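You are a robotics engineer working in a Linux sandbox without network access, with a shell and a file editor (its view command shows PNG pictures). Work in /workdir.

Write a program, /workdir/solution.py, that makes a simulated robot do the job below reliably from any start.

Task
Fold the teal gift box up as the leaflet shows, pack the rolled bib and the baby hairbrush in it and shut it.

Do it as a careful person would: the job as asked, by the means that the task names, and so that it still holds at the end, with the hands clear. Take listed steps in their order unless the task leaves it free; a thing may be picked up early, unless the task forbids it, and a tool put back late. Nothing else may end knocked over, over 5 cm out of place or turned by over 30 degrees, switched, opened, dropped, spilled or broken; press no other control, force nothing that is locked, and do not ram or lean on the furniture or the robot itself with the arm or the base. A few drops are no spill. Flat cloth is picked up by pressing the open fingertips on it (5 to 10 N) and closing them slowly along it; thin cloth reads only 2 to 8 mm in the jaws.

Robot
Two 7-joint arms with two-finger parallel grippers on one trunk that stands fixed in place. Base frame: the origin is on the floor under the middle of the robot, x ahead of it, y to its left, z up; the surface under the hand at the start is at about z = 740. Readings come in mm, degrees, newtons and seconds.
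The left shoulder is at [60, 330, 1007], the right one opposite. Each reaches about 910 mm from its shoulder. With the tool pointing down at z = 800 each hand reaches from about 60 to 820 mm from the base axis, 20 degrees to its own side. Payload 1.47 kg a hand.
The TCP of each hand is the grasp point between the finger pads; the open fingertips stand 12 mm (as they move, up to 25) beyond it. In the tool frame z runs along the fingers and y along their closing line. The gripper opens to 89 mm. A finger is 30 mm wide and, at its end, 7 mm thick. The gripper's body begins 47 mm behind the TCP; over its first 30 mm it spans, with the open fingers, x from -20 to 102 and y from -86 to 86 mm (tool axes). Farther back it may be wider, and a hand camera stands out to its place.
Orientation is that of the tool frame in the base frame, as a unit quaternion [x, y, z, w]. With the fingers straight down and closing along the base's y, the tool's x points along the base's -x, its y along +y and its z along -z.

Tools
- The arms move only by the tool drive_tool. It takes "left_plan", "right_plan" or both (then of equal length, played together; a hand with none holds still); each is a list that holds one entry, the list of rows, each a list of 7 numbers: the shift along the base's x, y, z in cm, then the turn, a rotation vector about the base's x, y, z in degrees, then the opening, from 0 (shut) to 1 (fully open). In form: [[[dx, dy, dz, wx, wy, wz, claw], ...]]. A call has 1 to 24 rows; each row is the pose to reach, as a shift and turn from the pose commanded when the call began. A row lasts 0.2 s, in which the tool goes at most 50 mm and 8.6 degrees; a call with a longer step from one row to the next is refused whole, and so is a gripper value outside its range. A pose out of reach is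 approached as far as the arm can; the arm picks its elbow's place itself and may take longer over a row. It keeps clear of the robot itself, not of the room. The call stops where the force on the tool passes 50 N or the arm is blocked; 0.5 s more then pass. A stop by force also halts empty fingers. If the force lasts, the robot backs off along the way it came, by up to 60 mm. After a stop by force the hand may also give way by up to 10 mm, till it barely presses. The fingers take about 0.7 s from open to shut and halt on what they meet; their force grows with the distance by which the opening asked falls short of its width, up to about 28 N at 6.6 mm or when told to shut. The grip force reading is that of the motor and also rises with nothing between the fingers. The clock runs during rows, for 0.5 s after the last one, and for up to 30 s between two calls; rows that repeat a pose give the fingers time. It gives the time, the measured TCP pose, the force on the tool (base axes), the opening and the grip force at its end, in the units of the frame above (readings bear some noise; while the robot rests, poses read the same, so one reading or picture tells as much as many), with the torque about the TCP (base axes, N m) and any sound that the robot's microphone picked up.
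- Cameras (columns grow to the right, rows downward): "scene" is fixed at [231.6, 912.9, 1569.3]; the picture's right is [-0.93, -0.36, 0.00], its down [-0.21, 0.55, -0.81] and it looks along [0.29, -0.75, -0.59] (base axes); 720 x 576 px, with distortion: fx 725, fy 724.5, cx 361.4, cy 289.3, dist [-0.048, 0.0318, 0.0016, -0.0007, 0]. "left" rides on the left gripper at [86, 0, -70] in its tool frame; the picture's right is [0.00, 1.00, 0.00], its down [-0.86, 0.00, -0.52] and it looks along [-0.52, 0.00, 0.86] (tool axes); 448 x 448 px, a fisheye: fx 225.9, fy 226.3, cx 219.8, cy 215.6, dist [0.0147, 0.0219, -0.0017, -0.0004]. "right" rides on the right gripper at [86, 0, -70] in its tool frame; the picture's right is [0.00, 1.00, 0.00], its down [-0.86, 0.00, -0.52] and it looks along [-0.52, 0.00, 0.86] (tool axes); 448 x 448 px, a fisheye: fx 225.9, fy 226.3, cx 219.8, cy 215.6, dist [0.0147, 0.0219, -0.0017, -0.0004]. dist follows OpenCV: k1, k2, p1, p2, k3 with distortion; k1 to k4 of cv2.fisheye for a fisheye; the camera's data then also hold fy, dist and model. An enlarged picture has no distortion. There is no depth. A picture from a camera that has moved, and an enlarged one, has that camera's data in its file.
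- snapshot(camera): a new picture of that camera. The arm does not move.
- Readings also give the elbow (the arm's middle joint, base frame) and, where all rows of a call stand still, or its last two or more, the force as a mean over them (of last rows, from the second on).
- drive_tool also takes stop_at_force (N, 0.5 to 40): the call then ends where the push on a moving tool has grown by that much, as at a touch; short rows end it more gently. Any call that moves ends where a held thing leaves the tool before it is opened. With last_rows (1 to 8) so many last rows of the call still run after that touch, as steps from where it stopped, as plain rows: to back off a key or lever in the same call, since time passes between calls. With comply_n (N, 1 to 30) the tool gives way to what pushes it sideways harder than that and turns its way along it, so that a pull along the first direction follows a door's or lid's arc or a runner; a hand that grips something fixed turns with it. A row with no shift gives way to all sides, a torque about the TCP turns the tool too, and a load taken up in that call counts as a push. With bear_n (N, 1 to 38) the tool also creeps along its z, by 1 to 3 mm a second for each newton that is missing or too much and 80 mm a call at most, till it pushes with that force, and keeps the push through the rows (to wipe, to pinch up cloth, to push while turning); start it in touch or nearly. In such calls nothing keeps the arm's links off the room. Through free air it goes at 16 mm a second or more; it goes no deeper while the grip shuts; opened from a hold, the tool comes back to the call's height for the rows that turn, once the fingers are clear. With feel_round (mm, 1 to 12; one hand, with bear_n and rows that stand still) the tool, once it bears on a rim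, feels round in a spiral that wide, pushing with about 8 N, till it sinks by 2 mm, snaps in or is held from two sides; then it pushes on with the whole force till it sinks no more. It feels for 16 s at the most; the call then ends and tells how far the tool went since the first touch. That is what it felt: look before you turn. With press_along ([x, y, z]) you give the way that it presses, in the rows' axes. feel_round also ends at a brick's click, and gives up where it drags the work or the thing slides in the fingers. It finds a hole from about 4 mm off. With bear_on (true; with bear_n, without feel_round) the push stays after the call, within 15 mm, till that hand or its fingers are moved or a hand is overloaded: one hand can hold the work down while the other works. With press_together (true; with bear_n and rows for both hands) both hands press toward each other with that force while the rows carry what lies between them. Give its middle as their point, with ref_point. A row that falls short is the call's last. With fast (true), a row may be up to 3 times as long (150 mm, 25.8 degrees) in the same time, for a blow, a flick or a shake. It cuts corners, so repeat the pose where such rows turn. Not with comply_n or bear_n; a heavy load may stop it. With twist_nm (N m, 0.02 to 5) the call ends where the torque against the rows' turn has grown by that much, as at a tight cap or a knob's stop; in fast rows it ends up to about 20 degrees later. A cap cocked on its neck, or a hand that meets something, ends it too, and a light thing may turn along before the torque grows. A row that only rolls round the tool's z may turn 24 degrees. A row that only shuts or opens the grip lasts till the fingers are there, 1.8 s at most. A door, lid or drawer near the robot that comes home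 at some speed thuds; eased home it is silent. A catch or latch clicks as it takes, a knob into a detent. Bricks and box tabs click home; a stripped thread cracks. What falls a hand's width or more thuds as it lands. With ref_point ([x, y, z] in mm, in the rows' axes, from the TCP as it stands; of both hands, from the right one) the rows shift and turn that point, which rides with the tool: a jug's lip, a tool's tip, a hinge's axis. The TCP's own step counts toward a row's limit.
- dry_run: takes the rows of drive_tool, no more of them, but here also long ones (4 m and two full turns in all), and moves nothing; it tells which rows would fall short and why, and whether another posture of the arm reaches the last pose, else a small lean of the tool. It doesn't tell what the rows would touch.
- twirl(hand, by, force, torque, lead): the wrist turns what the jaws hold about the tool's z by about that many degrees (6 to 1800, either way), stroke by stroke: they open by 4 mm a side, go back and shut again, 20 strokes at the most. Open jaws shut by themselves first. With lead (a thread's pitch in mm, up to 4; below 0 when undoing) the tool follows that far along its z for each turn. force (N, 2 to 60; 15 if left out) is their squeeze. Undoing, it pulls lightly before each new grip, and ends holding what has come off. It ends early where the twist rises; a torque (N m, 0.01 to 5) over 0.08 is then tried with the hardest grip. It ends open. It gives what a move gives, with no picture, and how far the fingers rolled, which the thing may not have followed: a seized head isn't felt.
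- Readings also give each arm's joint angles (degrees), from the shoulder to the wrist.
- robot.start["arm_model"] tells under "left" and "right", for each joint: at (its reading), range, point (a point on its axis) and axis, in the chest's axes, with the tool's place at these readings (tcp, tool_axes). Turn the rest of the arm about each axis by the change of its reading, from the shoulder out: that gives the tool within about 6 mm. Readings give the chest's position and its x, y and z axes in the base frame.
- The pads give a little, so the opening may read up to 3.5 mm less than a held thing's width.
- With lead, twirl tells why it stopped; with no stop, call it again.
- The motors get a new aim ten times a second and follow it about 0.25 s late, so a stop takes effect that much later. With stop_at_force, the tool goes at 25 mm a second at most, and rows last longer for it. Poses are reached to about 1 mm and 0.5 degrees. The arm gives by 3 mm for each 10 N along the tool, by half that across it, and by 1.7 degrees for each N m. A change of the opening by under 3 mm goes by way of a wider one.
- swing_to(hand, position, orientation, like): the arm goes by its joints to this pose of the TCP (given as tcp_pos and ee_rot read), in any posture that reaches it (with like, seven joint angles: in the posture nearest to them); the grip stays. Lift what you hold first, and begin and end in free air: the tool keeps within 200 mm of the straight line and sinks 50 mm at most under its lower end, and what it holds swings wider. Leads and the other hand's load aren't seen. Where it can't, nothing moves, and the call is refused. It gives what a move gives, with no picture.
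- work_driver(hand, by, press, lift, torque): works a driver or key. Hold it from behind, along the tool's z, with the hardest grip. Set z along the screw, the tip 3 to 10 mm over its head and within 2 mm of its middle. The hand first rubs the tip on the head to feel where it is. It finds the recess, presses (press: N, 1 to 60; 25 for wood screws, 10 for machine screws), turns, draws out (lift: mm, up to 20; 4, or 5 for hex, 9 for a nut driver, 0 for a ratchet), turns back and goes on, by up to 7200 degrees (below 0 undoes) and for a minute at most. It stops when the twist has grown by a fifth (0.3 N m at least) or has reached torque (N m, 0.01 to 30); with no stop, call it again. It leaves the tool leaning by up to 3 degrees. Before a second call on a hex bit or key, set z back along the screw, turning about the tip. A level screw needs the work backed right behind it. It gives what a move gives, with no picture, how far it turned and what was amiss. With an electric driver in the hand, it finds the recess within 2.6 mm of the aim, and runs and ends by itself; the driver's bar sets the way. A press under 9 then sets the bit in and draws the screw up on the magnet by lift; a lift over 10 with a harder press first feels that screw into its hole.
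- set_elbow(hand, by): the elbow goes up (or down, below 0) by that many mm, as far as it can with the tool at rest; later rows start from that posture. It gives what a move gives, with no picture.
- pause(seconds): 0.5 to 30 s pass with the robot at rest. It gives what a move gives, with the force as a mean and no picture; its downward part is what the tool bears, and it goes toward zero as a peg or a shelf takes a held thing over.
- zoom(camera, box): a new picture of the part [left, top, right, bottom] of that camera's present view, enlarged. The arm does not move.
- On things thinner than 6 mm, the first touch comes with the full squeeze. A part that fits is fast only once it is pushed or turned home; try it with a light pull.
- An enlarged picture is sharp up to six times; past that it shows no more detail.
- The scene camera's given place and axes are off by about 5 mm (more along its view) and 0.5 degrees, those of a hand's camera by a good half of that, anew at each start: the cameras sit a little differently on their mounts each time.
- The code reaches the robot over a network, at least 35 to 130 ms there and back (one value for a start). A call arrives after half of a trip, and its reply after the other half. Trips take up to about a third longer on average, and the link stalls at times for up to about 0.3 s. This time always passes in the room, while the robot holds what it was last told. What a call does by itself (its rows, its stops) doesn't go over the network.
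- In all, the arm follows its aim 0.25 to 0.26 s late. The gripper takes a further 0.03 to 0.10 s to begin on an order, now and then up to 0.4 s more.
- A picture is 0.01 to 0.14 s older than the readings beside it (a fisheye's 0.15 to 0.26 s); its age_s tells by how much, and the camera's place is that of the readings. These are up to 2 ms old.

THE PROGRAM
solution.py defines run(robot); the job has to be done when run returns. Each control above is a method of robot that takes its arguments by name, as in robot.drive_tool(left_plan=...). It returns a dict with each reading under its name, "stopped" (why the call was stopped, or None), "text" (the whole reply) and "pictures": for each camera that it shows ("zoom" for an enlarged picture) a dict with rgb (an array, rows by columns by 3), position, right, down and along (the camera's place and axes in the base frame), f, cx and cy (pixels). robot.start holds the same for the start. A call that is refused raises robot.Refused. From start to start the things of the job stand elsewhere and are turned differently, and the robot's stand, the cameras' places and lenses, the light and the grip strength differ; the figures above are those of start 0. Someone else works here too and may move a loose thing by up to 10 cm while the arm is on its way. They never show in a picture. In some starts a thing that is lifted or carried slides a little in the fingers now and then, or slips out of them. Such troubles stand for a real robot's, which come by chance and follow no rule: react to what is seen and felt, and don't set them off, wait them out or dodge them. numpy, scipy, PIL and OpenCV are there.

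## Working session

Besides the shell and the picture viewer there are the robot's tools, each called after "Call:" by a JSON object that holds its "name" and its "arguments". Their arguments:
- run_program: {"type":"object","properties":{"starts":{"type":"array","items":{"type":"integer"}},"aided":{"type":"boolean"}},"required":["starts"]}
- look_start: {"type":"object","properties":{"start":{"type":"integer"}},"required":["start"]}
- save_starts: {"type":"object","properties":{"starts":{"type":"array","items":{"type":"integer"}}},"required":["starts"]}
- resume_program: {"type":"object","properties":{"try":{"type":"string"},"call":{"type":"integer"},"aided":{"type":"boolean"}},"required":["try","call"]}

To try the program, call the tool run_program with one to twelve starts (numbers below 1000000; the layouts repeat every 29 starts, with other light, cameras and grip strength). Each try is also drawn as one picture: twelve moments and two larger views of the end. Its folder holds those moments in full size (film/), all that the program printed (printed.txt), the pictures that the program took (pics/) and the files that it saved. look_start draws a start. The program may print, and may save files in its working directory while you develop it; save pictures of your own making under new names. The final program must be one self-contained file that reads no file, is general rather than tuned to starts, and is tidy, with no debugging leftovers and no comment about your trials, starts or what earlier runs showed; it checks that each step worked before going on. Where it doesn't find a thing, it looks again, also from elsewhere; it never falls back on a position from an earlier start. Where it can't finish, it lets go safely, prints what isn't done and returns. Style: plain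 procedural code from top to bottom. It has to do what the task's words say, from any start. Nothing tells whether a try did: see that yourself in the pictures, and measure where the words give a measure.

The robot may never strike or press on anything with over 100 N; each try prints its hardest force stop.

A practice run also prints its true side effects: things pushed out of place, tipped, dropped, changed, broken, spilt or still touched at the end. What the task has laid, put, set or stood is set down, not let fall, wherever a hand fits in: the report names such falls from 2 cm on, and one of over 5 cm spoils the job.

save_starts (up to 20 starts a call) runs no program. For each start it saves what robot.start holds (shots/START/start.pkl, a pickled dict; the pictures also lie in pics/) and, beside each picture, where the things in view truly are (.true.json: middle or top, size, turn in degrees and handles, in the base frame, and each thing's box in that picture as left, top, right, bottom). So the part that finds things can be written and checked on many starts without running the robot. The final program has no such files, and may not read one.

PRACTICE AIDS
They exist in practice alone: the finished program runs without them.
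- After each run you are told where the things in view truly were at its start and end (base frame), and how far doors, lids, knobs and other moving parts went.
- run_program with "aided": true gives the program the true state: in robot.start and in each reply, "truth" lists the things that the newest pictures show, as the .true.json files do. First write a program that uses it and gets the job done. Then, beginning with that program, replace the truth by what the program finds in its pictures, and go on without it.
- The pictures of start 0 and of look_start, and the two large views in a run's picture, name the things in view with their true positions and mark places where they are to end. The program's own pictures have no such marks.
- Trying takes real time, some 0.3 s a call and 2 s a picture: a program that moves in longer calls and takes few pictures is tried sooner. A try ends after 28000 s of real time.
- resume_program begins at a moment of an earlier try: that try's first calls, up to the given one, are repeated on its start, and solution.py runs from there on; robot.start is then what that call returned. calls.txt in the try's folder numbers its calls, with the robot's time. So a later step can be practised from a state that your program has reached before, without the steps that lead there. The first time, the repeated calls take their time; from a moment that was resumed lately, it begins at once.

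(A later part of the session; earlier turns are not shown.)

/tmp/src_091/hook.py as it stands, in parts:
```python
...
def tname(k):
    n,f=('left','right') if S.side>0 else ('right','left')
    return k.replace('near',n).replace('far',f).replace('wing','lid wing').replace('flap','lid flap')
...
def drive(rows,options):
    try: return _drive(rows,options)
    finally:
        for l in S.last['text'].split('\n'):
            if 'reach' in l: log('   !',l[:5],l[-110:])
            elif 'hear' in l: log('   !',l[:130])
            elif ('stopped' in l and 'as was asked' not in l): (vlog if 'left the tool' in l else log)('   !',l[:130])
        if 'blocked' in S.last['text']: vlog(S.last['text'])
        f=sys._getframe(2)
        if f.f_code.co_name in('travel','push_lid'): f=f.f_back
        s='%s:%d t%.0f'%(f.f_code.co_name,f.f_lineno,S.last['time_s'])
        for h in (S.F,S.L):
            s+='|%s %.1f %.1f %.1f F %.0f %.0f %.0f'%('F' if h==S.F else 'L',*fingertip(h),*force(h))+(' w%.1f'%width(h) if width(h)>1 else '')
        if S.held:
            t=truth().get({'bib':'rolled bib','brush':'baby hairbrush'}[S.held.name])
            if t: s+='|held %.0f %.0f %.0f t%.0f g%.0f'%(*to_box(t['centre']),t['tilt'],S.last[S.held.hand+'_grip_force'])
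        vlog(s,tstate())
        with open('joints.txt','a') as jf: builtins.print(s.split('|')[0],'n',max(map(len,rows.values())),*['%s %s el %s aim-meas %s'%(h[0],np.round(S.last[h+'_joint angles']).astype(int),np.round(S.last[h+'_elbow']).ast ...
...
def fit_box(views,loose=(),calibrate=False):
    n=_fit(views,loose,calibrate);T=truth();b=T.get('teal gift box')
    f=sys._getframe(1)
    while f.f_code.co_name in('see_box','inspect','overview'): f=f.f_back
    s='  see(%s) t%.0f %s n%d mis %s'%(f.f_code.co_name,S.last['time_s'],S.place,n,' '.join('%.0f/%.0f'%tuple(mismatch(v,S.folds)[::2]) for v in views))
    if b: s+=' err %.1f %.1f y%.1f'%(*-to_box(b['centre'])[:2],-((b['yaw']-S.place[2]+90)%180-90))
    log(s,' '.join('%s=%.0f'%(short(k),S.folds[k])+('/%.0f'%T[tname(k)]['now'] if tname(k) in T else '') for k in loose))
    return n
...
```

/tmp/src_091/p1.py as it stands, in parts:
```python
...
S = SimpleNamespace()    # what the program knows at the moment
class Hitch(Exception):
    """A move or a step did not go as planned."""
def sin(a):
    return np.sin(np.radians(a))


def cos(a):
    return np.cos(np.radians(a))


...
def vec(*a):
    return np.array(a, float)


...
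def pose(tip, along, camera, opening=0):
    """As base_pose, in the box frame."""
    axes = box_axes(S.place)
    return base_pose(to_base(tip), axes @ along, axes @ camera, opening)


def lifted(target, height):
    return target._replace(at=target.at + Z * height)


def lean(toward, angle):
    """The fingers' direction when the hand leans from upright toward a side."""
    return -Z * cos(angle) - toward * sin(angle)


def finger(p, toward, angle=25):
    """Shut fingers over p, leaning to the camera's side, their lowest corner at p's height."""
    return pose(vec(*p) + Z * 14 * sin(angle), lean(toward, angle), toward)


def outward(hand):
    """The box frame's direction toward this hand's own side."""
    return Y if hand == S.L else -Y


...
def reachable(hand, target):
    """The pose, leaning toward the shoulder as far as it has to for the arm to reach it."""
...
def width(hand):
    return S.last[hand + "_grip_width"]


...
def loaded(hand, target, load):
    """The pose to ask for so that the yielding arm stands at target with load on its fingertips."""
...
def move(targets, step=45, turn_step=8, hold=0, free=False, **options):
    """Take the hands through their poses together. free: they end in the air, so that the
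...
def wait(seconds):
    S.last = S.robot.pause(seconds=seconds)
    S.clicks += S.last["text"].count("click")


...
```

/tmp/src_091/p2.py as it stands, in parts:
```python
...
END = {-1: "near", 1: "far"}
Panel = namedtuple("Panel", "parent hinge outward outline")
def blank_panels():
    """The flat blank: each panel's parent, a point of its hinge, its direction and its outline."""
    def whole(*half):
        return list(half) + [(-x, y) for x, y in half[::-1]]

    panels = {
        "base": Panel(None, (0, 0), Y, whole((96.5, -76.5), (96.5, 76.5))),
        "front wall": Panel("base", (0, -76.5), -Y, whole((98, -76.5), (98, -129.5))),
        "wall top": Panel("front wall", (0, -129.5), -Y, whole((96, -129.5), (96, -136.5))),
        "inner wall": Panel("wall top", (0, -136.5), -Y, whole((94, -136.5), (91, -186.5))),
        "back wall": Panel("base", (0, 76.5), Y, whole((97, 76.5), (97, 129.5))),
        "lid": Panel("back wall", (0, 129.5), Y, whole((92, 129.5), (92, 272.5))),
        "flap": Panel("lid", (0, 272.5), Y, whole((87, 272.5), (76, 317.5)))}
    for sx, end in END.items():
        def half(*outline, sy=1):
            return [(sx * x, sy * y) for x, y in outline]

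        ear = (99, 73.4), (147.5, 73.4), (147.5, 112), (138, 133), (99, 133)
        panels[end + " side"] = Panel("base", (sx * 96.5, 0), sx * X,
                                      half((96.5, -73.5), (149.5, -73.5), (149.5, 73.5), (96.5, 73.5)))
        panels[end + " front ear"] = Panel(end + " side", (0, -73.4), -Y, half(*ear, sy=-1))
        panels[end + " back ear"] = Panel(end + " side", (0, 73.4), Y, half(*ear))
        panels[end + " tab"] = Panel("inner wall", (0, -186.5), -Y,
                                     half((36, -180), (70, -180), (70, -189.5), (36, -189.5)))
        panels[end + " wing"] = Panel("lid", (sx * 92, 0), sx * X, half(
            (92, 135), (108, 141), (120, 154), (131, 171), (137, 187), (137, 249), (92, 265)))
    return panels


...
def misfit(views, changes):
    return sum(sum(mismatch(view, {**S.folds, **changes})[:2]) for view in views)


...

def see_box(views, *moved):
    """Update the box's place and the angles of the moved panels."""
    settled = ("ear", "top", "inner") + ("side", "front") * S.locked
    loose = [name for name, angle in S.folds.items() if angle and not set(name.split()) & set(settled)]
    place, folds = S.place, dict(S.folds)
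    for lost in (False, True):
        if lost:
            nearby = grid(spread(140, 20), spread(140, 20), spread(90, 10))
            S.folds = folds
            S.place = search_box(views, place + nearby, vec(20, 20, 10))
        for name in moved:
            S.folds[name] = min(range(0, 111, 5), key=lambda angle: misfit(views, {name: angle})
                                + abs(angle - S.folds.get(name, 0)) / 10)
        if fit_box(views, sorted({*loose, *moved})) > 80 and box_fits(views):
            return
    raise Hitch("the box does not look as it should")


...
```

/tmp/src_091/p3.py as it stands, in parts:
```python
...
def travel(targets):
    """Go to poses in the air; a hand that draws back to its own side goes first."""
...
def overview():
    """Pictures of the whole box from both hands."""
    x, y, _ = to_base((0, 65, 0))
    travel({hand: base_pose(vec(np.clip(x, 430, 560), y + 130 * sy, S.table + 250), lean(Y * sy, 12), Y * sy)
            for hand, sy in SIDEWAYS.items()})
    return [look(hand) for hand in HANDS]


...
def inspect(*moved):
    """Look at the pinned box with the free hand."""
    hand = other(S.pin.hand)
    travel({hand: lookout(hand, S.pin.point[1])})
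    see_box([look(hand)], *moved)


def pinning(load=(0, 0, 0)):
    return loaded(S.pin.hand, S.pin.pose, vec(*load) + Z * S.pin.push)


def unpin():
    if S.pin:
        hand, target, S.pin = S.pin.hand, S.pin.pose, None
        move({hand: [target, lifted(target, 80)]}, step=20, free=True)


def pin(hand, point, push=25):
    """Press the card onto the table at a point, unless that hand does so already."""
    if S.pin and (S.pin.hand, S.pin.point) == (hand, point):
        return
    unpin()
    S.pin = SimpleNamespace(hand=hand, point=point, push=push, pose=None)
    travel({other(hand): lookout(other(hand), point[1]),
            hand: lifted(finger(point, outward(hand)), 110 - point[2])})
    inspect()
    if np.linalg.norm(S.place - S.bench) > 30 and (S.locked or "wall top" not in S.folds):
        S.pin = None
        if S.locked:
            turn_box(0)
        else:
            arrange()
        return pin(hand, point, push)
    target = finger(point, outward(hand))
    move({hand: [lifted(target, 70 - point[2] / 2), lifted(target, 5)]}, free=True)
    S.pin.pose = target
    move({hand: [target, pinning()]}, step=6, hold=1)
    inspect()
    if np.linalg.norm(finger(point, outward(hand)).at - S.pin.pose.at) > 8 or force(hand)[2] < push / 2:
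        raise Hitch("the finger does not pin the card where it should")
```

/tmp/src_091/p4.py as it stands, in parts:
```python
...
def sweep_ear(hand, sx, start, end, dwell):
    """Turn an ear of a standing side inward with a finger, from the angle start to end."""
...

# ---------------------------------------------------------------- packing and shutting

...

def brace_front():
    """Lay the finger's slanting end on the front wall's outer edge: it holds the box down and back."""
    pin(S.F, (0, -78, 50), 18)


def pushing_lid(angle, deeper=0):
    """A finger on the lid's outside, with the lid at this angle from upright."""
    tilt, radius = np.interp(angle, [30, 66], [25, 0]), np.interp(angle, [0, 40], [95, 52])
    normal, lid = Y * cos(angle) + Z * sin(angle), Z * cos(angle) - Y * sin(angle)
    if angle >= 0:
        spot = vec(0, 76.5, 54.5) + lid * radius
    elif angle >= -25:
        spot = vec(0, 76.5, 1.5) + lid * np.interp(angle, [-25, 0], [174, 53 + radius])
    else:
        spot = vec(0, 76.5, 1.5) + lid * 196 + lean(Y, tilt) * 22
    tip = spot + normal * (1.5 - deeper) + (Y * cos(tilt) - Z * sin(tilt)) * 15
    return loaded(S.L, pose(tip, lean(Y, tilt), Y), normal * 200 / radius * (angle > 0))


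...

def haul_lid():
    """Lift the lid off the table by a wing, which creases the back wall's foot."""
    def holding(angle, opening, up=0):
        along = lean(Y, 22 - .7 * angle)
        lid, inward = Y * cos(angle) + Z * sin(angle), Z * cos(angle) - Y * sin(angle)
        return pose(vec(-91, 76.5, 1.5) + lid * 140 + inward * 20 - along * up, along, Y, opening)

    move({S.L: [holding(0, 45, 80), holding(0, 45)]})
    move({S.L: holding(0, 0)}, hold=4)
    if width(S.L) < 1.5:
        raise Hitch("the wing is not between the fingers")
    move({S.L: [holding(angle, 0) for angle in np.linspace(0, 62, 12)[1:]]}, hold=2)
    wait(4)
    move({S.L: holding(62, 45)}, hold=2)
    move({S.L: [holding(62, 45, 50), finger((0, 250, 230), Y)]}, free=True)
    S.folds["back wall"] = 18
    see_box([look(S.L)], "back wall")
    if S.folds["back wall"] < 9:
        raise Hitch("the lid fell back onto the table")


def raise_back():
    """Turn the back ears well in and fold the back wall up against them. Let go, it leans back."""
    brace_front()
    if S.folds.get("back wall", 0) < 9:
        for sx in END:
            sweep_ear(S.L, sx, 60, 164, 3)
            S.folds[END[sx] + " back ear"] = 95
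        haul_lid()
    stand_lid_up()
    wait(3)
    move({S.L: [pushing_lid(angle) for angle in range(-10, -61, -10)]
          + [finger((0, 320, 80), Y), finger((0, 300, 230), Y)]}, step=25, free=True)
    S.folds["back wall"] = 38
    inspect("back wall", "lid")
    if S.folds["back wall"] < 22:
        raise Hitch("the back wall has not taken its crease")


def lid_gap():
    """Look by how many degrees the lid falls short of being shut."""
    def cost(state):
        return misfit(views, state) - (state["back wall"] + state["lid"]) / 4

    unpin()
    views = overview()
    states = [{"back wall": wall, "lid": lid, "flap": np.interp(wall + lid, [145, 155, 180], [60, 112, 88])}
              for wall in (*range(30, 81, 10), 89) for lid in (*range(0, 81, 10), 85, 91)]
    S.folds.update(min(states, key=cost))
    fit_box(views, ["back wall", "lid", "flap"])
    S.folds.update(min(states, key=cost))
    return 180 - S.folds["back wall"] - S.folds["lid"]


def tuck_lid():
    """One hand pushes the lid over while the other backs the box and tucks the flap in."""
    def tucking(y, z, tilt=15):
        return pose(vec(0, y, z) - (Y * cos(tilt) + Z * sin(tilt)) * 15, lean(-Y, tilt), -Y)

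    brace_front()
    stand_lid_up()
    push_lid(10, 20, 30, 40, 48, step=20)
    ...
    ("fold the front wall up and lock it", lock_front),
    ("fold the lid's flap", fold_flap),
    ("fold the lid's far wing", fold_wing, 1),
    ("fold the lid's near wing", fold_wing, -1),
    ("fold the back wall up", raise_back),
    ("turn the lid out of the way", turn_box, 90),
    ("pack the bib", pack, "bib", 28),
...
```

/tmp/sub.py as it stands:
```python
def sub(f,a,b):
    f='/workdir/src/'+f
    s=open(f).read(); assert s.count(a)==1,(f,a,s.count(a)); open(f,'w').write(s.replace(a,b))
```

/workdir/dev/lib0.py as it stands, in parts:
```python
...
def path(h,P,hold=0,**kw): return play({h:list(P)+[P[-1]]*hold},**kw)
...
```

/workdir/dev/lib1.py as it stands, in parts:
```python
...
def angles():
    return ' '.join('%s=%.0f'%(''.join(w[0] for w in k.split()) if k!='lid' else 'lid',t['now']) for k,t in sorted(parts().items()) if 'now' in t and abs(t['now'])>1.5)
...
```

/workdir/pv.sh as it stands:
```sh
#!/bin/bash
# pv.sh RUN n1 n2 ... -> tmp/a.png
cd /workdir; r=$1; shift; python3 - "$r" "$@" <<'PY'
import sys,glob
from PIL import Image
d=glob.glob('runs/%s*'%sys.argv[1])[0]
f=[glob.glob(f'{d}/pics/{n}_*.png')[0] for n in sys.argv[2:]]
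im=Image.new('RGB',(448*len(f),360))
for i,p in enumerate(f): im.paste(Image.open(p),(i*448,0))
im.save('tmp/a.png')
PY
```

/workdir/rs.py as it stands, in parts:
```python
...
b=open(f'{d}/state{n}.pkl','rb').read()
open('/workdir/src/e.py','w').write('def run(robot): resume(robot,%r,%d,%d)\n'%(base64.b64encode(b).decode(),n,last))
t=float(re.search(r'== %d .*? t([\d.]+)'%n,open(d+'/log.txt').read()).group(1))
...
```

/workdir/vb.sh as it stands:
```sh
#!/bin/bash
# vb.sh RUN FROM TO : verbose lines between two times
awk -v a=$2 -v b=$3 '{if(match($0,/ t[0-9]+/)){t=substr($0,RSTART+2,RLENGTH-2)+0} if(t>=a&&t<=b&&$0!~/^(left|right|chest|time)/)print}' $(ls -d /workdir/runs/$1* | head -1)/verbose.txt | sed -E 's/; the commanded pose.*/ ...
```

```bash
cd /workdir; python3 - <<'E'
import sys; sys.path.insert(0,'/tmp')
from sub import sub
import subprocess
def where(a):
    for f in ('p1.py','p2.py','p3.py','p4.py'):
        if a in open('/workdir/src/'+f).read(): return f
    raise SystemExit('missing '+a)
def s(a,b): sub(where(a),a,b)
s('''    """The flat blank: each panel's parent, a point of its hinge, its direction and its outline."""''',
  '''    """The flat blank: each panel's parent, a point of its hinge, its direction and its outline.
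    The box rocks on the hinge between base and back wall, so their angles count from the table."""''')
s('"base": Panel(None, (0, 0), Y,','"base": Panel(None, (0, 76.5), -Y,')
s('"back wall": Panel("base", (0, 76.5)','"back wall": Panel(None, (0, 76.5)')
s('''    loose = [name for name, angle in S.folds.items() if angle and not set(name.split()) & set(settled)]
    place, folds = S.place, dict(S.folds)
''','''    place, folds = S.place, dict(S.folds)
    if back_crease():
        S.folds.update(min(({"base": back_crease(), "back wall": 0}, {"base": 0, "back wall": back_crease()}),
                           key=lambda rest: misfit(views, rest)))
''')
s('''        if fit_box(views, sorted({*loose, *moved})) > 80''','''        loose = [name for name, angle in S.folds.items() if angle and not set(name.split()) & set(settled)]
        if fit_box(views, sorted({*loose, *moved})) > 80''')
s('''def see_box(views, *moved):
    """Update the box's place and the angles of the moved panels."""''','''def back_crease():
    return S.folds.get("base", 0) + S.folds.get("back wall", 0)


def see_box(views, *moved):
    """Update the box's place, whether it rests on its base or its lid, and the moved panels' angles."""''')
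s('def pin(hand, point, push=25):','def pin(hand, point, push=25, tilt=25):')
s('''            hand: lifted(finger(point, outward(hand)), 110 - point[2])})
    inspect()
    if np.linalg.norm(S.place - S.bench) > 30 and (S.locked or "wall top" not in S.folds):''',
'''            hand: lifted(finger(point, outward(hand), tilt), 110 - point[2])})
    inspect()
    movable = not S.folds.get("base") if S.locked else "wall top" not in S.folds
    if movable and np.linalg.norm(S.place - S.bench) > 30:''')
s('''        return pin(hand, point, push)
    target = finger(point, outward(hand))''','''        return pin(hand, point, push, tilt)
    target = finger(point, outward(hand), tilt)''')
s('''    if np.linalg.norm(finger(point, outward(hand)).at - S.pin.pose.at) > 8 or''','''    if np.linalg.norm(finger(point, outward(hand), tilt).at - target.at) > 8 or''')
src=open('src/p4.py').read()
a=src.index('def haul_lid():'); b=src.index('def lid_gap():')
src=src[:a]+src[b:]
a=src.index('def brace_front():'); b=src.index('def pushing_lid(')
brace=src[a:b]; src=src[:a]+src[b:]
new=brace+'''def raise_back():
    """Turn the back ears well in and fold the back wall against them. The wall is pinned and the
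    tray tipped up onto it, so that the lid still lies on the table for its wings and flap."""
    def pushing(angle, push=0, clearance=0):
        normal, up = Z * sin(angle) - Y * cos(angle), Y * sin(angle) + Z * cos(angle)
        _, y, z = vec(0, 76.5, 1.5) + normal * (154.5 + clearance) + up * 36
        return loaded(S.F, cornering(y, z, np.interp(angle, [0, 80], [25, 0])), normal * push)

    def tip_tray(angles, push):
        move({S.F: [pushing(angle, push) for angle in angles],
              S.L: [pinning(Y * cos(angle) * push / 2) for angle in angles]}, hold=2)

    if back_crease() < 9:
        brace_front()
        for sx in END:
            sweep_ear(S.L, sx, 60, 164, 3)
            S.folds[END[sx] + " back ear"] = 95
    pin(S.L, (0, 102, 3), tilt=35)
    start = S.folds.get("base", 0)
    travel({S.F: pushing(start, clearance=20)})
    move({S.F: [pushing(start, clearance=3), pushing(start, 8)]}, step=4, hold=1)
    tip_tray(np.linspace(start, 86, 22), 8)
    wait(4)
    tip_tray(np.linspace(86, 50, 10), 4)
    move({S.F: [pushing(44), pushing(40, clearance=10), pushing(40, clearance=50)]}, step=12, free=True)
    S.folds["base"] = 38
    inspect("base")
    if back_crease() < 28:
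        raise Hitch("the back wall has not taken its crease")


def level_box():
    """Rock the box back onto its base by a wing. Its back wall then leans back with the lid."""
    def holding(angle, opening, up=0):
        along = lean(Y, 22 - angle)
        lid, inward = Y * cos(angle) + Z * sin(angle), Z * cos(angle) - Y * sin(angle)
        return pose(vec(-91, 76.5, 1.5) + lid * 140 + inward * 20 - along * up, along, Y, opening)

    unpin()
    see_box(overview())
    end = S.folds["base"]
    if not end:
        return
    travel({S.L: holding(0, 45, 80)})
    move({S.L: holding(0, 45)})
    move({S.L: holding(0, 0)}, hold=4)
    if width(S.L) < 1.5:
        raise Hitch("the wing is not between the fingers")
    move({S.L: [holding(angle, 0) for angle in np.linspace(0, end, 12)[1:]]}, hold=2)
    move({S.L: holding(end, 45)}, hold=2)
    move({S.L: [holding(end, 45, 50), finger((0, 250, 230), Y)]}, free=True)
    S.folds.update({"base": 0, "back wall": end})
    see_box(overview())
    if S.folds["base"]:
        raise Hitch("the box still rests on its lid")


'''
m='# ---------------------------------------------------------------- packing and shutting'
a=src.index(m); src=src[:a]+new+src[a:]
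open('src/p4.py','w').write(src)
s('''    def tucking(y, z, tilt=15):
        return pose(vec(0, y, z) - (Y * cos(tilt) + Z * sin(tilt)) * 15, lean(-Y, tilt), -Y)

''','')
src=open('src/p4.py').read().replace('tucking(','cornering('); open('src/p4.py','w').write(src)
s('''def outward(hand):''','''def cornering(y, z, tilt=15):
    """The front hand's shut fingers, leaning to its side, their corner that faces the lid at y, z."""
    return pose(vec(0, y, z) - (Y * cos(tilt) + Z * sin(tilt)) * 15, lean(-Y, tilt), -Y)


def outward(hand):''')
s('''    ("fold the lid's flap", fold_flap),''','''    ("fold the back wall up", raise_back),
    ("fold the lid's flap", fold_flap),''')
s('''    ("fold the back wall up", raise_back),
    ("turn the lid out''','''    ("set the box level", level_box),
    ("turn the lid out''')
E
python3 - <<'E'
s=open('/workdir/src/hook.py').read()
s=s.replace("""+('/%.0f'%T[tname(k)]['now'] if tname(k) in T else '') for k in loose))""","""+('/%.0f'%T[tname(k)]['now'] if tname(k) in T else '/%.0f'%b['tilt'] if b and k=='base' else '') for k in loose))""")
s=s.replace("if f.f_code.co_name in('travel','push_lid')","if f.f_code.co_name in('travel','push_lid','tip_tray')")
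open('/workdir/src/hook.py','w').write(s)
E
python3 rs.py 070_start27 10 11
```

```text
07:15:33
070_start27
358.7
190 358.7 s drive_tool
191 358.8 s snapshot
```

Call:
{"name": "resume_program", "arguments": {"try": "070_start27", "call": 191, "aided": true}}

```text
start 27: the program ran to its end; ended at 425 s after 34 calls; force stops 0; side effects: gift box back is still touched; picture: runs/091_start27/film.png
truly, at the start (base frame, mm): teal gift box middle [597.0, 54.0, 741.0], turned -27.0 degrees; rolled bib middle [492.0, 385.0, 753.0], turned 168.0 degrees; teal gift box inside top [598.0, 55.0, 743.0], turned -27.0 degrees; baby hairbrush middle [696.0, -206.0, 752.0], turned 130.0 degrees; teal gift box left lid wing middle [590.0, 287.0, 741.0], turned to 0.0 degrees (shut 90.0, open 0.0); teal gift box left back ear middle [534.0, 201.0, 741.0], turned to 0.0 degrees (shut 90.0, open 0.0); teal gift box right front ear middle [660.0, -94.0, 741.0], turned to -0.0 degrees (shut 90.0, open 0.0); teal gift box lid middle [689.0, 233.0, 741.0], turned to 0.0 degrees (shut 90.0, open 0.0); teal gift box back wall middle [644.0, 146.0, 741.0], turned to -0.0 degrees (shut 90.0, open 0.0); teal gift box inner wall middle [523.0, -91.0, 741.0], turned to -0.0 degrees (shut 90.0, open 0.0); teal gift box lid flap middle [731.0, 316.0, 741.0], turned to 0.0 degrees (shut 90.0, open 0.0); teal gift box wall top middle [536.0, -65.0, 741.0], turned to -0.0 degrees (shut 90.0, open 0.0); teal gift box front wall middle [550.0, -38.0, 741.0], turned to -0.0 degrees (shut 90.0, open 0.0); teal gift box left side middle [487.0, 110.0, 741.0], turned to 0.0 degrees (shut 90.0, open 0.0); teal gift box right side middle [706.0, -3.0, 741.0], turned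 to 0.0 degrees (shut 90.0, open 0.0); teal gift box right lid wing middle [790.0, 184.0, 741.0], turned to 0.0 degrees (shut 90.0, open 0.0)
truly, at the end (base frame, mm): teal gift box middle [561.0, 70.0, 790.0], turned -9.0 degrees; rolled bib middle [504.0, 440.0, 753.0], turned -179.0 degrees; teal gift box inside top [562.0, 72.0, 790.0], turned -9.0 degrees; baby hairbrush middle [696.0, -206.0, 752.0], turned 130.0 degrees; teal gift box back wall middle [574.0, 155.0, 741.0], turned to 38.9 degrees (shut 90.0, open 0.0); teal gift box left back ear middle [505.0, 152.0, 765.0], turned to 91.6 degrees (shut 90.0, open 0.0); teal gift box right back ear middle [639.0, 131.0, 766.0], turned to 93.8 degrees (shut 90.0, open 0.0); teal gift box lid middle [588.0, 252.0, 742.0], turned to 0.4 degrees (shut 90.0, open 0.0); teal gift box wall top middle [558.0, 46.0, 877.0], turned to 84.1 degrees (shut 90.0, open 0.0); teal gift box left side middle [468.0, 101.0, 810.0], turned to 88.9 degrees (shut 90.0, open 0.0); teal gift box right side middle [660.0, 72.0, 810.0], turned to 88.9 degrees (shut 90.0, open 0.0); teal gift box front wall middle [555.0, 27.0, 859.0], turned to 89.5 degrees (shut 90.0, open 0.0); teal gift box inner wall middle [556.0, 33.0, 855.0], turned to 95.1 degrees (shut 90.0, open 0.0); teal gift box left lid wing middle [478.0, 272.0, 742.0], turned to 0.1 degrees (shut 90.0, open 0.0); teal gift box right lid wing middle [700.0, 239.0, 742.0], turned to 0.1 degrees (shut 90.0, open 0.0); teal gift box lid flap middle [602.0, 344.0, 743.0], turned to 0.0 degrees (shut 90.0, open 0.0)
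truly, parts that move: teal gift box left lid wing turns from 90 (shut) to 0 (open) degrees: 0 at the start, 0 to 0.1 on the way, 0.1 at the end; teal gift box left back ear turns from 90 (shut) to 0 (open) degrees: 0 at the start, -10.9 to 161.1 on the way, 91.6 at the end; teal gift box right front ear turns from 90 (shut) to 0 (open) degrees: -0 at the start, -9.2 to 140.1 on the way, 89.6 at the end; teal gift box lid turns from 90 (shut) to 0 (open) degrees: 0 at the start, -0.2 to 0.4 on the way, 0.4 at the end; teal gift box back wall turns from 90 (shut) to 0 (open) degrees: -0 at the start, -0.2 to 87.3 on the way, 38.9 at the end; teal gift box inner wall turns from 90 (shut) to 0 (open) degrees: -0 at the start, -0 to 108.7 on the way, 95.1 at the end; teal gift box lid flap turns from 90 (shut) to 0 (open) degrees: 0 at the start, -0.1 to 0 on the way, 0 at the end; teal gift box wall top turns from 90 (shut) to 0 (open) degrees: -0 at the start, -0.1 to 151 on the way, 84.1 at the end
```

```bash
cd /workdir; ./vb.sh 091 300 999 190 | sed -E 's/fw=90 wt=8. iw=9. //'; ls runs/091*/film runs/091*/pics
```

```text
== 10 fold the back wall up t358.8 |box 0 -1 1 y-0.1 t0 ns=89 fs=89 
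unpin:1071 t360|F 2.4 -41.2 219.0 F -1 -0 0|L 0.6 31.6 88.8 F -0 0 0 |box -1 -0 1 y-0.1 t0 ns=89 fs=89 
pin:1080 t362|F 1.4 -78.5 114.1 F 0 -0 0|L 0.5 31.8 88.7 F -0 -0 -0 |box -1 -0 1 y-0.1 t0 ns=89 fs=89 
pin:1080 t364|F 1.4 -78.4 114.3 F 1 -1 1|L -1.1 -2.0 221.1 F -0 -1 -0 |box -1 -0 1 y-0.1 t0 ns=89 fs=89 
inspect:1060 t366|F 1.4 -78.4 114.3 F -0 -0 0|L -0.4 -2.8 219.6 F -1 -1 0 |box -1 -0 1 y-0.1 t0 ns=89 fs=89 
  see(pin) t366 [558.4  51.6  -8.9] n350 mis 0/3495 err 0.4 -0.3 y0.1 
pin:1092 t367|F -3.6 -76.3 61.1 F 0 -0 1|L -0.1 -2.1 219.5 F 1 1 -0 |box -0 0 1 y-0.1 t0 ns=89 fs=89 
pin:1094 t369|F -0.2 -80.6 53.5 F -1 -2 13|L -0.4 -2.3 219.7 F 0 -0 1 |box -0 0 2 y-0.1 t0 ns=89 fs=89 
inspect:1060 t370|F -0.2 -80.6 53.5 F -1 -2 12|L 0.0 -3.4 219.8 F 0 1 -0 |box -0 0 2 y-0.1 t0 ns=89 fs=89 
  see(pin) t370 [558.8  52.   -8.9] n310 mis 0/3462 err 0.7 0.1 y0.1 
sweep_ear:1203 t373|F -0.5 -81.0 53.4 F -1 -1 14|L -77.6 123.5 15.6 F -0 0 -0 |box -1 -0 2 y-0.1 t0 ns=89 fs=89 
sweep_ear:1205 t375|F -0.6 -81.1 53.4 F -1 -0 13|L -71.3 42.0 16.6 F 1 1 -0 |box -1 -0 2 y-0.1 t0 ns=89 nbe=161 fs=89 
sweep_ear:1207 t381|F -0.6 -81.1 53.4 F 0 0 13|L -65.0 108.4 86.1 F 0 0 0 |box -1 -0 2 y-0.1 t0 ns=89 nbe=93 fs=89 
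sweep_ear:1203 t383|F -0.7 -81.4 53.2 F -0 -1 13|L 75.8 120.2 15.2 F -0 -1 0 |box -1 -0 2 y-0.1 t0 ns=89 nbe=93 fs=89 
sweep_ear:1205 t386|F -0.6 -81.4 53.2 F -0 -2 14|L 72.8 42.8 16.4 F -1 2 0 |box -1 -0 2 y-0.1 t0 ns=89 nbe=93 fs=89 fbe=165
sweep_ear:1207 t392|F -0.6 -81.4 53.2 F -1 -1 13|L 62.7 106.6 86.2 F -0 -0 1 |box -1 -0 2 y-0.1 t0 ns=89 nbe=93 fs=89 fbe=95
unpin:1071 t393|F 0.1 -78.0 138.5 F -1 0 -0|L 62.9 106.6 85.9 F 0 1 -0 |box -1 -0 2 y-0.1 t0 ns=89 nbe=93 fs=89 fbe=95
pin:1080 t395|F 0.6 -78.2 138.8 F 1 -1 1|L 1.8 101.7 117.3 F -0 0 0 |box -1 -0 2 y-0.1 t0 ns=89 nbe=93 fs=89 fbe=95
pin:1080 t397|F 2.3 26.7 219.5 F 0 0 0|L 1.9 101.7 117.4 F 1 -0 1 |box -1 -0 2 y-0.1 t0 ns=89 nbe=93 fs=89 fbe=95
inspect:1060 t398|F 1.0 26.9 220.1 F 1 0 -1|L 1.8 101.6 117.3 F -0 0 -0 |box -1 -0 2 y-0.1 t0 ns=89 nbe=93 fs=89 fbe=95
  see(pin) t398 [557.8  51.5  -8.8] n304 mis 0/3305 err -0.1 -0.5 y0.2 
pin:1092 t400|F 1.6 27.4 220.3 F -0 1 -0|L 3.4 101.4 14.4 F -0 0 -0 |box 0 1 2 y-0.2 t0 ns=89 nbe=93 fs=89 fbe=95
pin:1094 t402|F 1.2 27.3 220.5 F 0 0 1|L 0.2 102.7 11.0 F 2 -1 22 |box 0 1 1 y-0.2 t0 ns=89 nbe=93 fs=89 fbe=95
inspect:1060 t403|F -1.4 26.7 221.6 F -0 -0 1|L 0.2 102.7 11.0 F 2 -2 22 |box 0 1 1 y-0.2 t0 ns=89 nbe=93 fs=89 fbe=95
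  see(pin) t403 [558.   51.8  -8.8] n248 mis 4/2915 err 0.0 -0.2 y0.2 
raise_back:1369 t406|F -0.3 -115.5 30.7 F 0 -0 -0|L 0.1 102.4 10.9 F 2 -1 23 |box -0 0 1 y-0.2 t0 ns=89 nbe=93 fs=89 fbe=95
raise_back:1370 t408|F 0.5 -89.8 31.0 F 0 -10 3|L -0.1 103.6 10.8 F 2 1 23 |box 1 1 2 y0.8 t0 ns=89 nfe=91 nbe=93 fs=89 ffe=91 fbe=95
raise_back:1371 t414|F -2.3 90.0 157.1 F 2 -0 4|L -0.0 103.7 10.7 F -1 1 24 |box 1 74 78 y-0.2 t87 bw=87 ns=89 nfe=91 nbe=92 fs=89 ffe=91 fbe=94
raise_back:1373 t421|F -1.7 -7.2 140.1 F -0 -3 7|L -0.1 103.6 10.7 F 1 1 23 |box 0 30 61 y-0.2 t51 bw=51 ns=89 nfe=91 nbe=92 fs=89 ffe=91 fbe=94
raise_back:1374 t424|F -0.1 -67.8 157.0 F -0 -0 1|L -0.1 103.6 10.7 F -1 1 23 |box 0 18 50 y-0.2 t39 bw=39 ns=89 nbe=92 fs=89 fbe=94
inspect:1060 t425|F -2.1 27.1 222.5 F -0 0 1|L -0.1 103.6 10.7 F 1 1 22 |box 0 18 50 y-0.2 t39 bw=39 ns=89 nbe=92 fs=89 fbe=94
  see(raise_back) t425 [558.1  52.6  -8.7] n402 mis 4/2711 err -0.2 -17.6 y0.3 b=39/39
runs/091_start27/film:
00_0s.png
01_23s.png
02_42s.png
03_69s.png
04_91s.png
05_117s.png
06_141s.png
07_183s.png
08_234s.png
09_291s.png
10_345s.png
11_425s.png

runs/091_start27/pics:
229_right.json
229_right.png
235_left.json
235_left.png
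239_left.json
239_left.png
253_right.json
253_right.png
257_right.json
257_right.png
266_right.json
266_right.png
```

View /workdir/runs/091_start27/film.png

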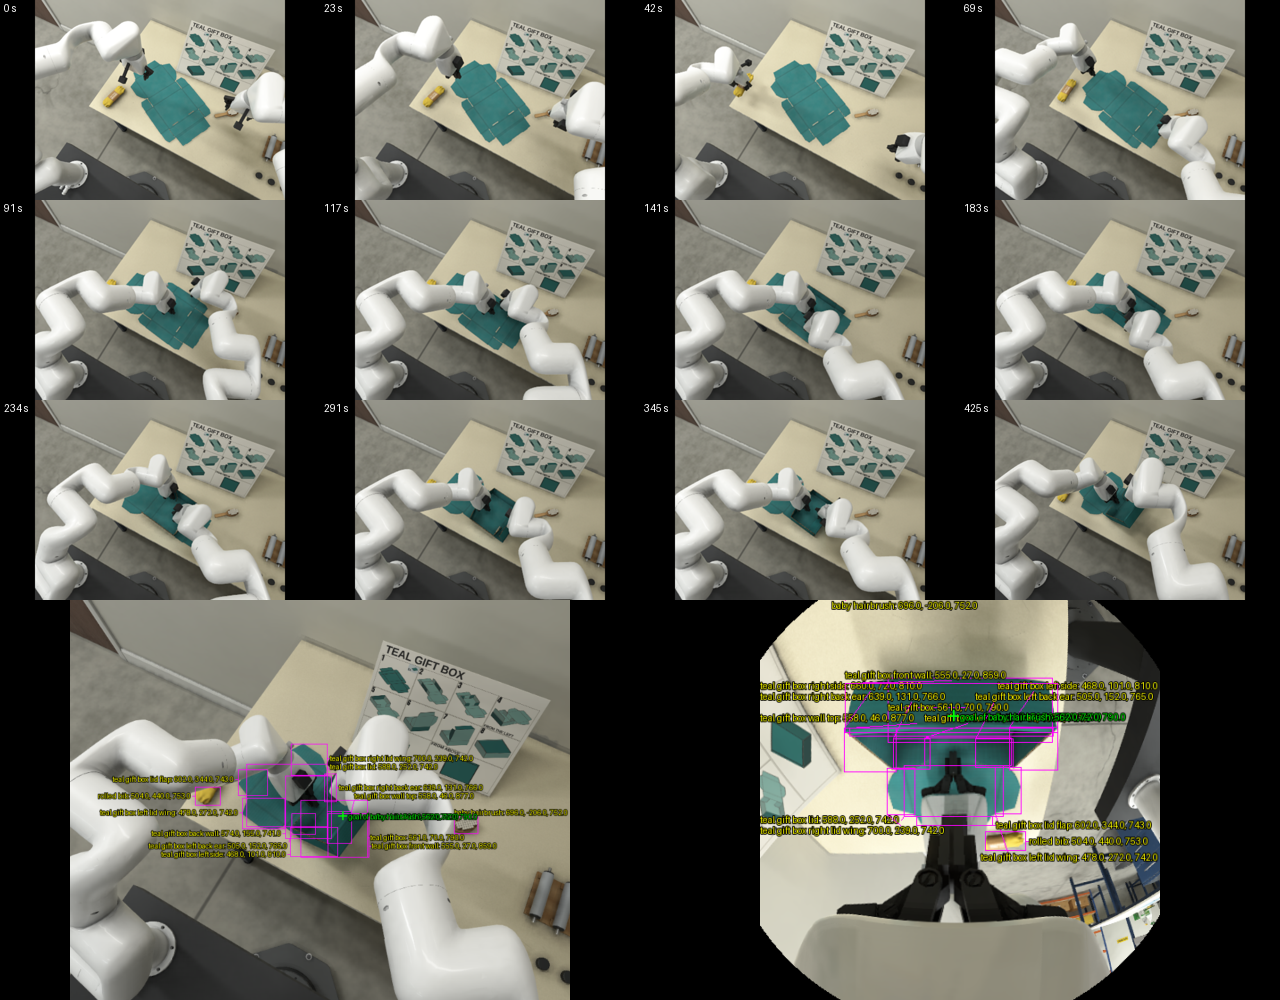

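```bash
cd /workdir; python3 - <<'E'
import sys; sys.path.insert(0,'/tmp')
from sub import sub
sub('p4.py','''        return loaded(S.F, cornering(y, z, np.interp(angle, [0, 80], [25, 0])), normal * push)''',
'''        return loaded(S.F, reachable(S.F, cornering(y, z, 25 - angle / 4)), normal * push)''')
E
python3 rs.py 070_start27 10
```

```text
07:22:20
070_start27
358.7
190 358.7 s drive_tool
191 358.8 s snapshot
```

Call:
{"name": "resume_program", "arguments": {"try": "070_start27", "call": 191, "aided": true}}

```text
start 27: the program ran to its end; ended at 747 s after 219 calls; force stops 0; side effects: none; picture: runs/092_start27/film.png
truly, at the start (base frame, mm): teal gift box middle [597.0, 54.0, 741.0], turned -27.0 degrees; rolled bib middle [492.0, 385.0, 753.0], turned 168.0 degrees; teal gift box inside top [598.0, 55.0, 743.0], turned -27.0 degrees; baby hairbrush middle [696.0, -206.0, 752.0], turned 130.0 degrees; teal gift box left lid wing middle [590.0, 287.0, 741.0], turned to 0.0 degrees (shut 90.0, open 0.0); teal gift box left back ear middle [534.0, 201.0, 741.0], turned to 0.0 degrees (shut 90.0, open 0.0); teal gift box right front ear middle [660.0, -94.0, 741.0], turned to -0.0 degrees (shut 90.0, open 0.0); teal gift box lid middle [689.0, 233.0, 741.0], turned to 0.0 degrees (shut 90.0, open 0.0); teal gift box back wall middle [644.0, 146.0, 741.0], turned to -0.0 degrees (shut 90.0, open 0.0); teal gift box inner wall middle [523.0, -91.0, 741.0], turned to -0.0 degrees (shut 90.0, open 0.0); teal gift box lid flap middle [731.0, 316.0, 741.0], turned to 0.0 degrees (shut 90.0, open 0.0); teal gift box wall top middle [536.0, -65.0, 741.0], turned to -0.0 degrees (shut 90.0, open 0.0); teal gift box front wall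 middle [550.0, -38.0, 741.0], turned to -0.0 degrees (shut 90.0, open 0.0); teal gift box left side middle [487.0, 110.0, 741.0], turned to 0.0 degrees (shut 90.0, open 0.0); teal gift box right side middle [706.0, -3.0, 741.0], turned to 0.0 degrees (shut 90.0, open 0.0); teal gift box right lid wing middle [790.0, 184.0, 741.0], turned to 0.0 degrees (shut 90.0, open 0.0)
truly, at the end (base frame, mm): teal gift box middle [559.0, 47.0, 741.0], turned -8.0 degrees; teal gift box wall top middle [548.0, -25.0, 795.0], turned to 88.8 degrees (shut 90.0, open 0.0); teal gift box lid middle [560.0, 54.0, 794.0], turned to 92.2 degrees (shut 90.0, open 0.0); teal gift box lid flap middle [550.0, -17.0, 772.0], turned to 87.3 degrees (shut 90.0, open 0.0); teal gift box inner wall middle [549.0, -22.0, 769.0], turned to 90.6 degrees (shut 90.0, open 0.0); teal gift box front wall middle [548.0, -29.0, 768.0], turned to 89.5 degrees (shut 90.0, open 0.0); teal gift box right side middle [655.0, 34.0, 768.0], turned to 89.3 degrees (shut 90.0, open 0.0); teal gift box left lid wing middle [468.0, 64.0, 774.0], turned to 89.7 degrees (shut 90.0, open 0.0); teal gift box left side middle [463.0, 61.0, 768.0], turned to 89.3 degrees (shut 90.0, open 0.0); teal gift box back wall middle [570.0, 124.0, 768.0], turned to 87.9 degrees (shut 90.0, open 0.0); leaflet middle [913.0, -47.0, 873.0], turned -86.0 degrees
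truly, parts that move: teal gift box left lid wing turns from 90 (shut) to 0 (open) degrees: 0 at the start, 0 to 161.3 on the way, 89.7 at the end; teal gift box left back ear turns from 90 (shut) to 0 (open) degrees: 0 at the start, 0 to 161.4 on the way, 92 at the end; teal gift box right front ear turns from 90 (shut) to 0 (open) degrees: -0 at the start, -0 to 89.6 on the way, 89.6 at the end; teal gift box lid turns from 90 (shut) to 0 (open) degrees: 0 at the start, -0.5 to 92.2 on the way, 92.2 at the end; teal gift box back wall turns from 90 (shut) to 0 (open) degrees: -0 at the start, -0.2 to 90.5 on the way, 87.9 at the end; teal gift box inner wall turns from 90 (shut) to 0 (open) degrees: -0 at the start, -0 to 95.7 on the way, 90.6 at the end; teal gift box lid flap turns from 90 (shut) to 0 (open) degrees: 0 at the start, 0 to 109.4 on the way, 87.3 at the end; teal gift box wall top turns from 90 (shut) to 0 (open) degrees: -0 at the start, -0 to 88.8 on the way, 88.8 at the end
```

```bash
cd /workdir; sed -E 's/fw=90 wt=8. iw=9. //' runs/092*/log.txt | cut -c1-170; ./vb.sh 092 300 999 190 | grep -E "^(raise_back|level_box|unpin)" | sed -E 's/fw=90 wt=8. iw=9. //; s/ ns=.*//'
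```

```text
== 10 fold the back wall up t358.8 |box 0 -1 1 y-0.1 t0 ns=89 nfe=90 nbe=80 fs=89 ffe=90 fbe=80
  see(pin) t366 [558.5  50.8  -8.8] n436 mis 1/3506 err 0.7 -1.1 y0.2 
  see(pin) t371 [558.2  51.6  -8.9] n308 mis 0/3477 err 0.3 -0.4 y0.1 
  see(pin) t400 [557.9  51.7  -9. ] n298 mis 0/3282 err -0.0 -0.3 y0.0 
  see(pin) t405 [558.1  52.   -8.8] n250 mis 5/2923 err 0.1 -0.0 y0.2 
  see(raise_back) t427 [558.1  52.2  -8.8] n382 mis 4/2702 err -0.2 -18.0 y-0.8 b=39/39
== 11 fold the lid's flap t426.9 |box 0 18 50 y0.8 t39 bw=39 ns=89 nfe=90 nbe=92 fs=89 ffe=90 fbe=93
  see(pin) t435 [558.3  53.7  -8.6] n448 mis 1/2472 err -0.2 -16.5 y-0.6 b=44/39
  see(pin) t440 [558.3  53.   -8.5] n432 mis 1/1977 err -0.1 -17.2 y-0.5 b=43/39
  see(fold_panel) t466 [558.3  54.1  -8.5] n404 mis 3/1650 err -0.5 -15.1 y-0.5 b=41/39 f=60/60
== 12 fold the lid's far wing t466.2 |box 1 15 50 y0.5 t39 bw=39 f=60 ns=89 nfe=90 nbe=92 fs=89 ffe=90 fbe=93
  see(fold_panel) t495 [558.9  54.1  -8.4] n176 mis 1/1438 err 0.1 -15.1 y-0.4 b=39/39 fw=92/95 f=59/60
== 13 fold the lid's near wing t494.9 |box -0 15 50 y0.4 t39 bw=39 f=60 ns=89 nfe=90 nbe=92 fs=89 ffe=90 fbe=93 fw=95
  see(fold_panel) t524 [557.2  55.1  -8.9] n126 mis 3/1336 err -1.6 -14.4 y-0.9 b=40/39 fw=95/95 f=62/60 nw=92/93
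== 14 set the box level t523.5 |box 2 14 49 y0.9 t39 bw=39 f=60 ns=89 nfe=90 nbe=92 nw=93 fs=89 ffe=90 fbe=93 fw=95
  see(level_box) t530 [558.3  52.4  -8.5] n662 mis 0/2867 0/1442 err -0.2 -16.8 y-0.5 b=39/39 fw=95/95 f=60/60 nw=94/93
  see(level_box) t545 [555.7  51.7  -8.2] n630 mis 0/1864 0/2170 err -0.6 1.6 y-0.2 bw=40/40 fw=95/94 f=60/60 nw=90/90
== 15 turn the lid out of the way t545.4 |box 1 -2 1 y0.2 t0 bw=40 f=60 ns=89 nfe=90 nbe=92 nw=90 fs=89 ffe=90 fbe=93 fw=94
  see(turn_box) t549 [556.   51.6  -8.1] n608 mis 0/1866 0/2192 err -0.3 1.6 y-0.1 bw=40/40 fw=95/94 f=60/60 nw=89/90
  see(turn_box) t575 [559.7  53.6  80.5] n678 mis 2/2448 0/2299 err 0.7 -0.6 y-0.5 bw=37/38 fw=96/94 f=56/60 nw=89/90
== 16 pack the bib t575.4 |box -1 1 1 y0.5 t0 bw=38 f=60 ns=89 nfe=90 nbe=92 nw=90 fs=89 ffe=90 fbe=93 fw=94
  see(look_round) t579 [559.6  53.4  80.5] n674 mis 0/2347 0/2396 err 0.5 -0.5 y-0.5 bw=37/38 fw=96/94 f=56/60 nw=89/90
  find bib True [499.8 437.5 179.6]  1.00 err [-4.2 -2.5] -1 tilt 0
  find bib True [499.5 437.6 179.6]  1.00 err [-4.5 -2.4] -1 tilt 0
  find bib True [497.5 437.1 179.6]  1.00 err [-6.5 -2.9] -1 tilt 0
  find bib True [528.   60.2 260.4]  1.00 err [-3.   7.2] -1 tilt 0
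  see(look_round) t614 [560.   53.3  80.5] n676 mis 0/2102 0/2126 err 0.4 -0.9 y-0.5 bw=37/38 fw=96/94 f=56/60 nw=90/90
== 17 pack the hairbrush t613.7 |box -0 1 1 y0.5 t0 bw=38 f=60 ns=89 nfe=90 nbe=92 nw=90 fs=89 ffe=90 fbe=93 fw=94
  see(look_round) t617 [559.8  53.2  80.5] n670 mis 0/2133 0/2141 err 0.3 -0.8 y-0.5 bw=37/38 fw=97/94 f=55/60 nw=90/90
  find brush True [ 693.4 -204.8  309.7]  0.95 err [-2.6  1.2] -0 tilt 0
  find brush True [ 694.2 -205.7  309.5]  0.96 err [-1.8  0.3] -1 tilt 0
  find brush True [ 694.2 -205.3  310.6]  0.95 err [-1.8  0.7] 1 tilt 0
  find brush True [585.8  44.5  78.5]  0.94 err [-1.2 -4.5] -1 tilt 0
  see(look_round) t652 [560.1  53.6  80.6] n670 mis 2/2005 0/1992 err 0.8 -1.0 y-0.4 bw=37/37 fw=96/94 f=56/60 nw=90/90
== 18 turn the box back t651.8 |box -1 1 1 y0.4 t0 bw=37 f=60 ns=89 nfe=90 nbe=92 nw=90 fs=89 ffe=90 fbe=93 fw=94
  see(turn_box) t654 [560.5  53.5  80.6] n676 mis 0/1991 0/2001 err 0.8 -1.4 y-0.4 bw=37/37 fw=96/94 f=55/60 nw=89/90
  see(turn_box) t679 [558.3  50.2  -8.7] n594 mis 0/1670 0/1710 err 0.1 1.2 y0.3 bw=37/37 fw=95/94 f=62/60 nw=91/90
== 19 shut the lid t679.2 |box -0 -1 1 y-0.3 t0 bw=37 f=60 ns=89 nfe=90 nbe=92 nw=90 fs=89 ffe=90 fbe=93 fw=94
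  see(lid_gap) t681 [557.9  50.9  -8.7] n608 mis 0/1657 0/1666 err -0.4 1.8 y0.3 bw=35/37 lid=3/-0 f=61/60
  lid gap 140 30 10 |box 0 -2 1 y-0.3 t0 bw=37 f=60 ns=89 nfe=90 nbe=92 nw=90 fs=89 ffe=90 fbe=93 fw=94
  see(pin) t689 [558.5  49.2  -8.6] n260 mis 0/2860 err 0.5 0.3 y0.4 bw=34/37 fw=96/94 f=60/60 lid=8/-0 nw=93/90
  see(pin) t693 [558.1  49.2  -8.7] n214 mis 0/2789 err 0.1 0.2 y0.3 bw=35/37 fw=98/94 f=60/60 lid=7/-0 nw=93/90
  see(lid_gap) t747 [558.3  48.1  -8.1] n382 mis 0/782 0/1381 err -0.9 1.0 y-0.1 bw=88/88 lid=90/92 f=88/87
  lid gap 0 89 91 |box 1 -1 1 y0.1 t0 bw=88 lid=92 f=87 ns=89 nfe=90 nbe=92 nw=90 fs=89 ffe=90 fbe=92 fw=94
== end |box 1 -1 1 y0.1 t0 bw=88 lid=92 f=87 ns=89 nfe=90 nbe=92 nw=90 fs=89 ffe=90 fbe=92 fw=94
unpin:1071 t361|F 2.3 -41.3 218.9 F -1 -1 0|L 0.5 31.7 89.1 F -0 -1 1 |box -1 -0 1 y-0.1 t0
unpin:1071 t394|F 1.5 -78.6 137.0 F -0 -0 -1|L 62.5 107.3 85.7 F 0 -1 0 |box -0 0 2 y-0.1 t0
raise_back:1369 t407|F -1.0 -115.1 31.6 F -1 -1 0|L 0.1 102.6 11.1 F 1 -1 22 |box -0 0 1 y-0.2 t0
raise_back:1370 t410|F 1.7 -89.9 31.0 F 0 -10 2|L -0.3 103.5 11.0 F 1 0 23 |box 1 1 2 y0.8 t1
raise_back:1371 t415|F -0.5 89.1 157.0 F 3 -0 7|L -0.3 103.6 10.9 F -1 2 23 |box -0 74 78 y0.8 t87 bw=87
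raise_back:1373 t423|F -0.4 -6.0 140.0 F -0 -3 4|L -0.4 103.5 10.9 F 1 1 23 |box 0 30 62 y0.8 t52 bw=52
raise_back:1374 t425|F 1.4 -68.0 155.3 F 0 -0 -0|L -0.4 103.5 10.9 F 1 2 22 |box 0 18 50 y0.8 t39 bw=39
unpin:1071 t429|F -1.9 26.8 222.4 F -0 -1 0|L -0.7 104.4 92.5 F -0 1 -0 |box 0 18 50 y0.8 t39 bw=39
unpin:1071 t526|F 2.3 197.4 87.2 F 0 -0 0|L -1.6 270.6 222.2 F -0 1 0 |box 2 14 49 y0.9 t39 bw=39 f=60
level_box:1393 t533|F 9.5 -60.5 250.2 F -0 -0 0|L -86.9 249.1 100.0 F -1 1 0 w45.0 |box 0 17 49 y0.5 t39 bw=39 f=60
level_box:1394 t534|F 9.6 -60.6 250.2 F -1 -1 0|L -93.3 215.2 18.9 F -0 -0 0 w45.0 |box 0 17 49 y0.5 t39 bw=39 f=60
level_box:1395 t536|F 9.5 -60.5 250.2 F 0 -0 0|L -92.6 215.0 18.4 F 1 -1 0 w2.8 |box -1 17 49 y0.5 t38 bw=38 f=60
level_box:1398 t539|F 9.6 -60.6 250.1 F 1 -0 -0|L -95.2 169.6 102.2 F -0 -0 0 w2.8 |box -2 -3 2 y0.5 t0 bw=40 f=60
level_box:1399 t540|F 9.5 -60.5 250.1 F 0 -0 -0|L -95.7 170.3 102.5 F -0 -1 1 w44.8 |box -2 -3 1 y0.5 t0 bw=40 f=60
level_box:1400 t542|F 9.5 -60.7 250.1 F 0 0 0|L -2.2 247.1 231.9 F 0 -0 0 |box -2 -3 1 y0.5 t0 bw=40 f=60
```

```bash
cd /workdir; ls runs | tail -3; cat src/e.py | head -c 60; echo; cp -r src /tmp/src_092; ls runs/092*/pics | tr '\n' ' '
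```

```text
090_start87107
091_start27
092_start27
def run(robot): resume(robot,'gASVyF8AAAAAAABHQHZrMzMzMzN9lC
230_right.json 230_right.png 235_left.json 235_left.png 239_left.json 239_left.png 254_right.json 254_right.png 258_right.json 258_right.png 267_right.json 267_right.png 272_left.json 272_left.png 276_left.json 276_left.png 290_left.json 290_left.png 304_left.json 304_left.png 318_left.json 318_left.png 323_left.json 323_left.png 324_right.json 324_right.png 333_left.json 333_left.png 334_right.json 334_right.png 337_left.json 337_left.png 338_right.json 338_right.png 350_left.json 350_left.png 351_right.json 351_right.png 354_left.json 354_left.png 355_right.json 355_right.png 357_left.json 357_left.png 360_left.json 360_left.png 362_left.json 362_left.png 371_left.json 371_left.png 375_left.json 375_left.png 376_right.json 376_right.png 380_left.json 380_left.png 381_right.json 381_right.png 383_right.json 383_right.png 386_right.json 386_right.png 388_right.json 388_right.png 397_right.json 397_right.png 402_left.json 402_left.png 403_right.json 403_right.png 405_left.json 405_left.png 406_right.json 406_right.png 417_left.json 417_left.png 418_right.json 418_right.png 420_left.json 420_left.png 421_right.json 421_right.png 426_left.json 426_left.png 430_left.json 430_left.png 461_left.json 461_left.png 462_right.json 462_right.png 
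```

```bash
cd /workdir; ./pv.sh 092 276 318 461
```

```text
(no output)
```

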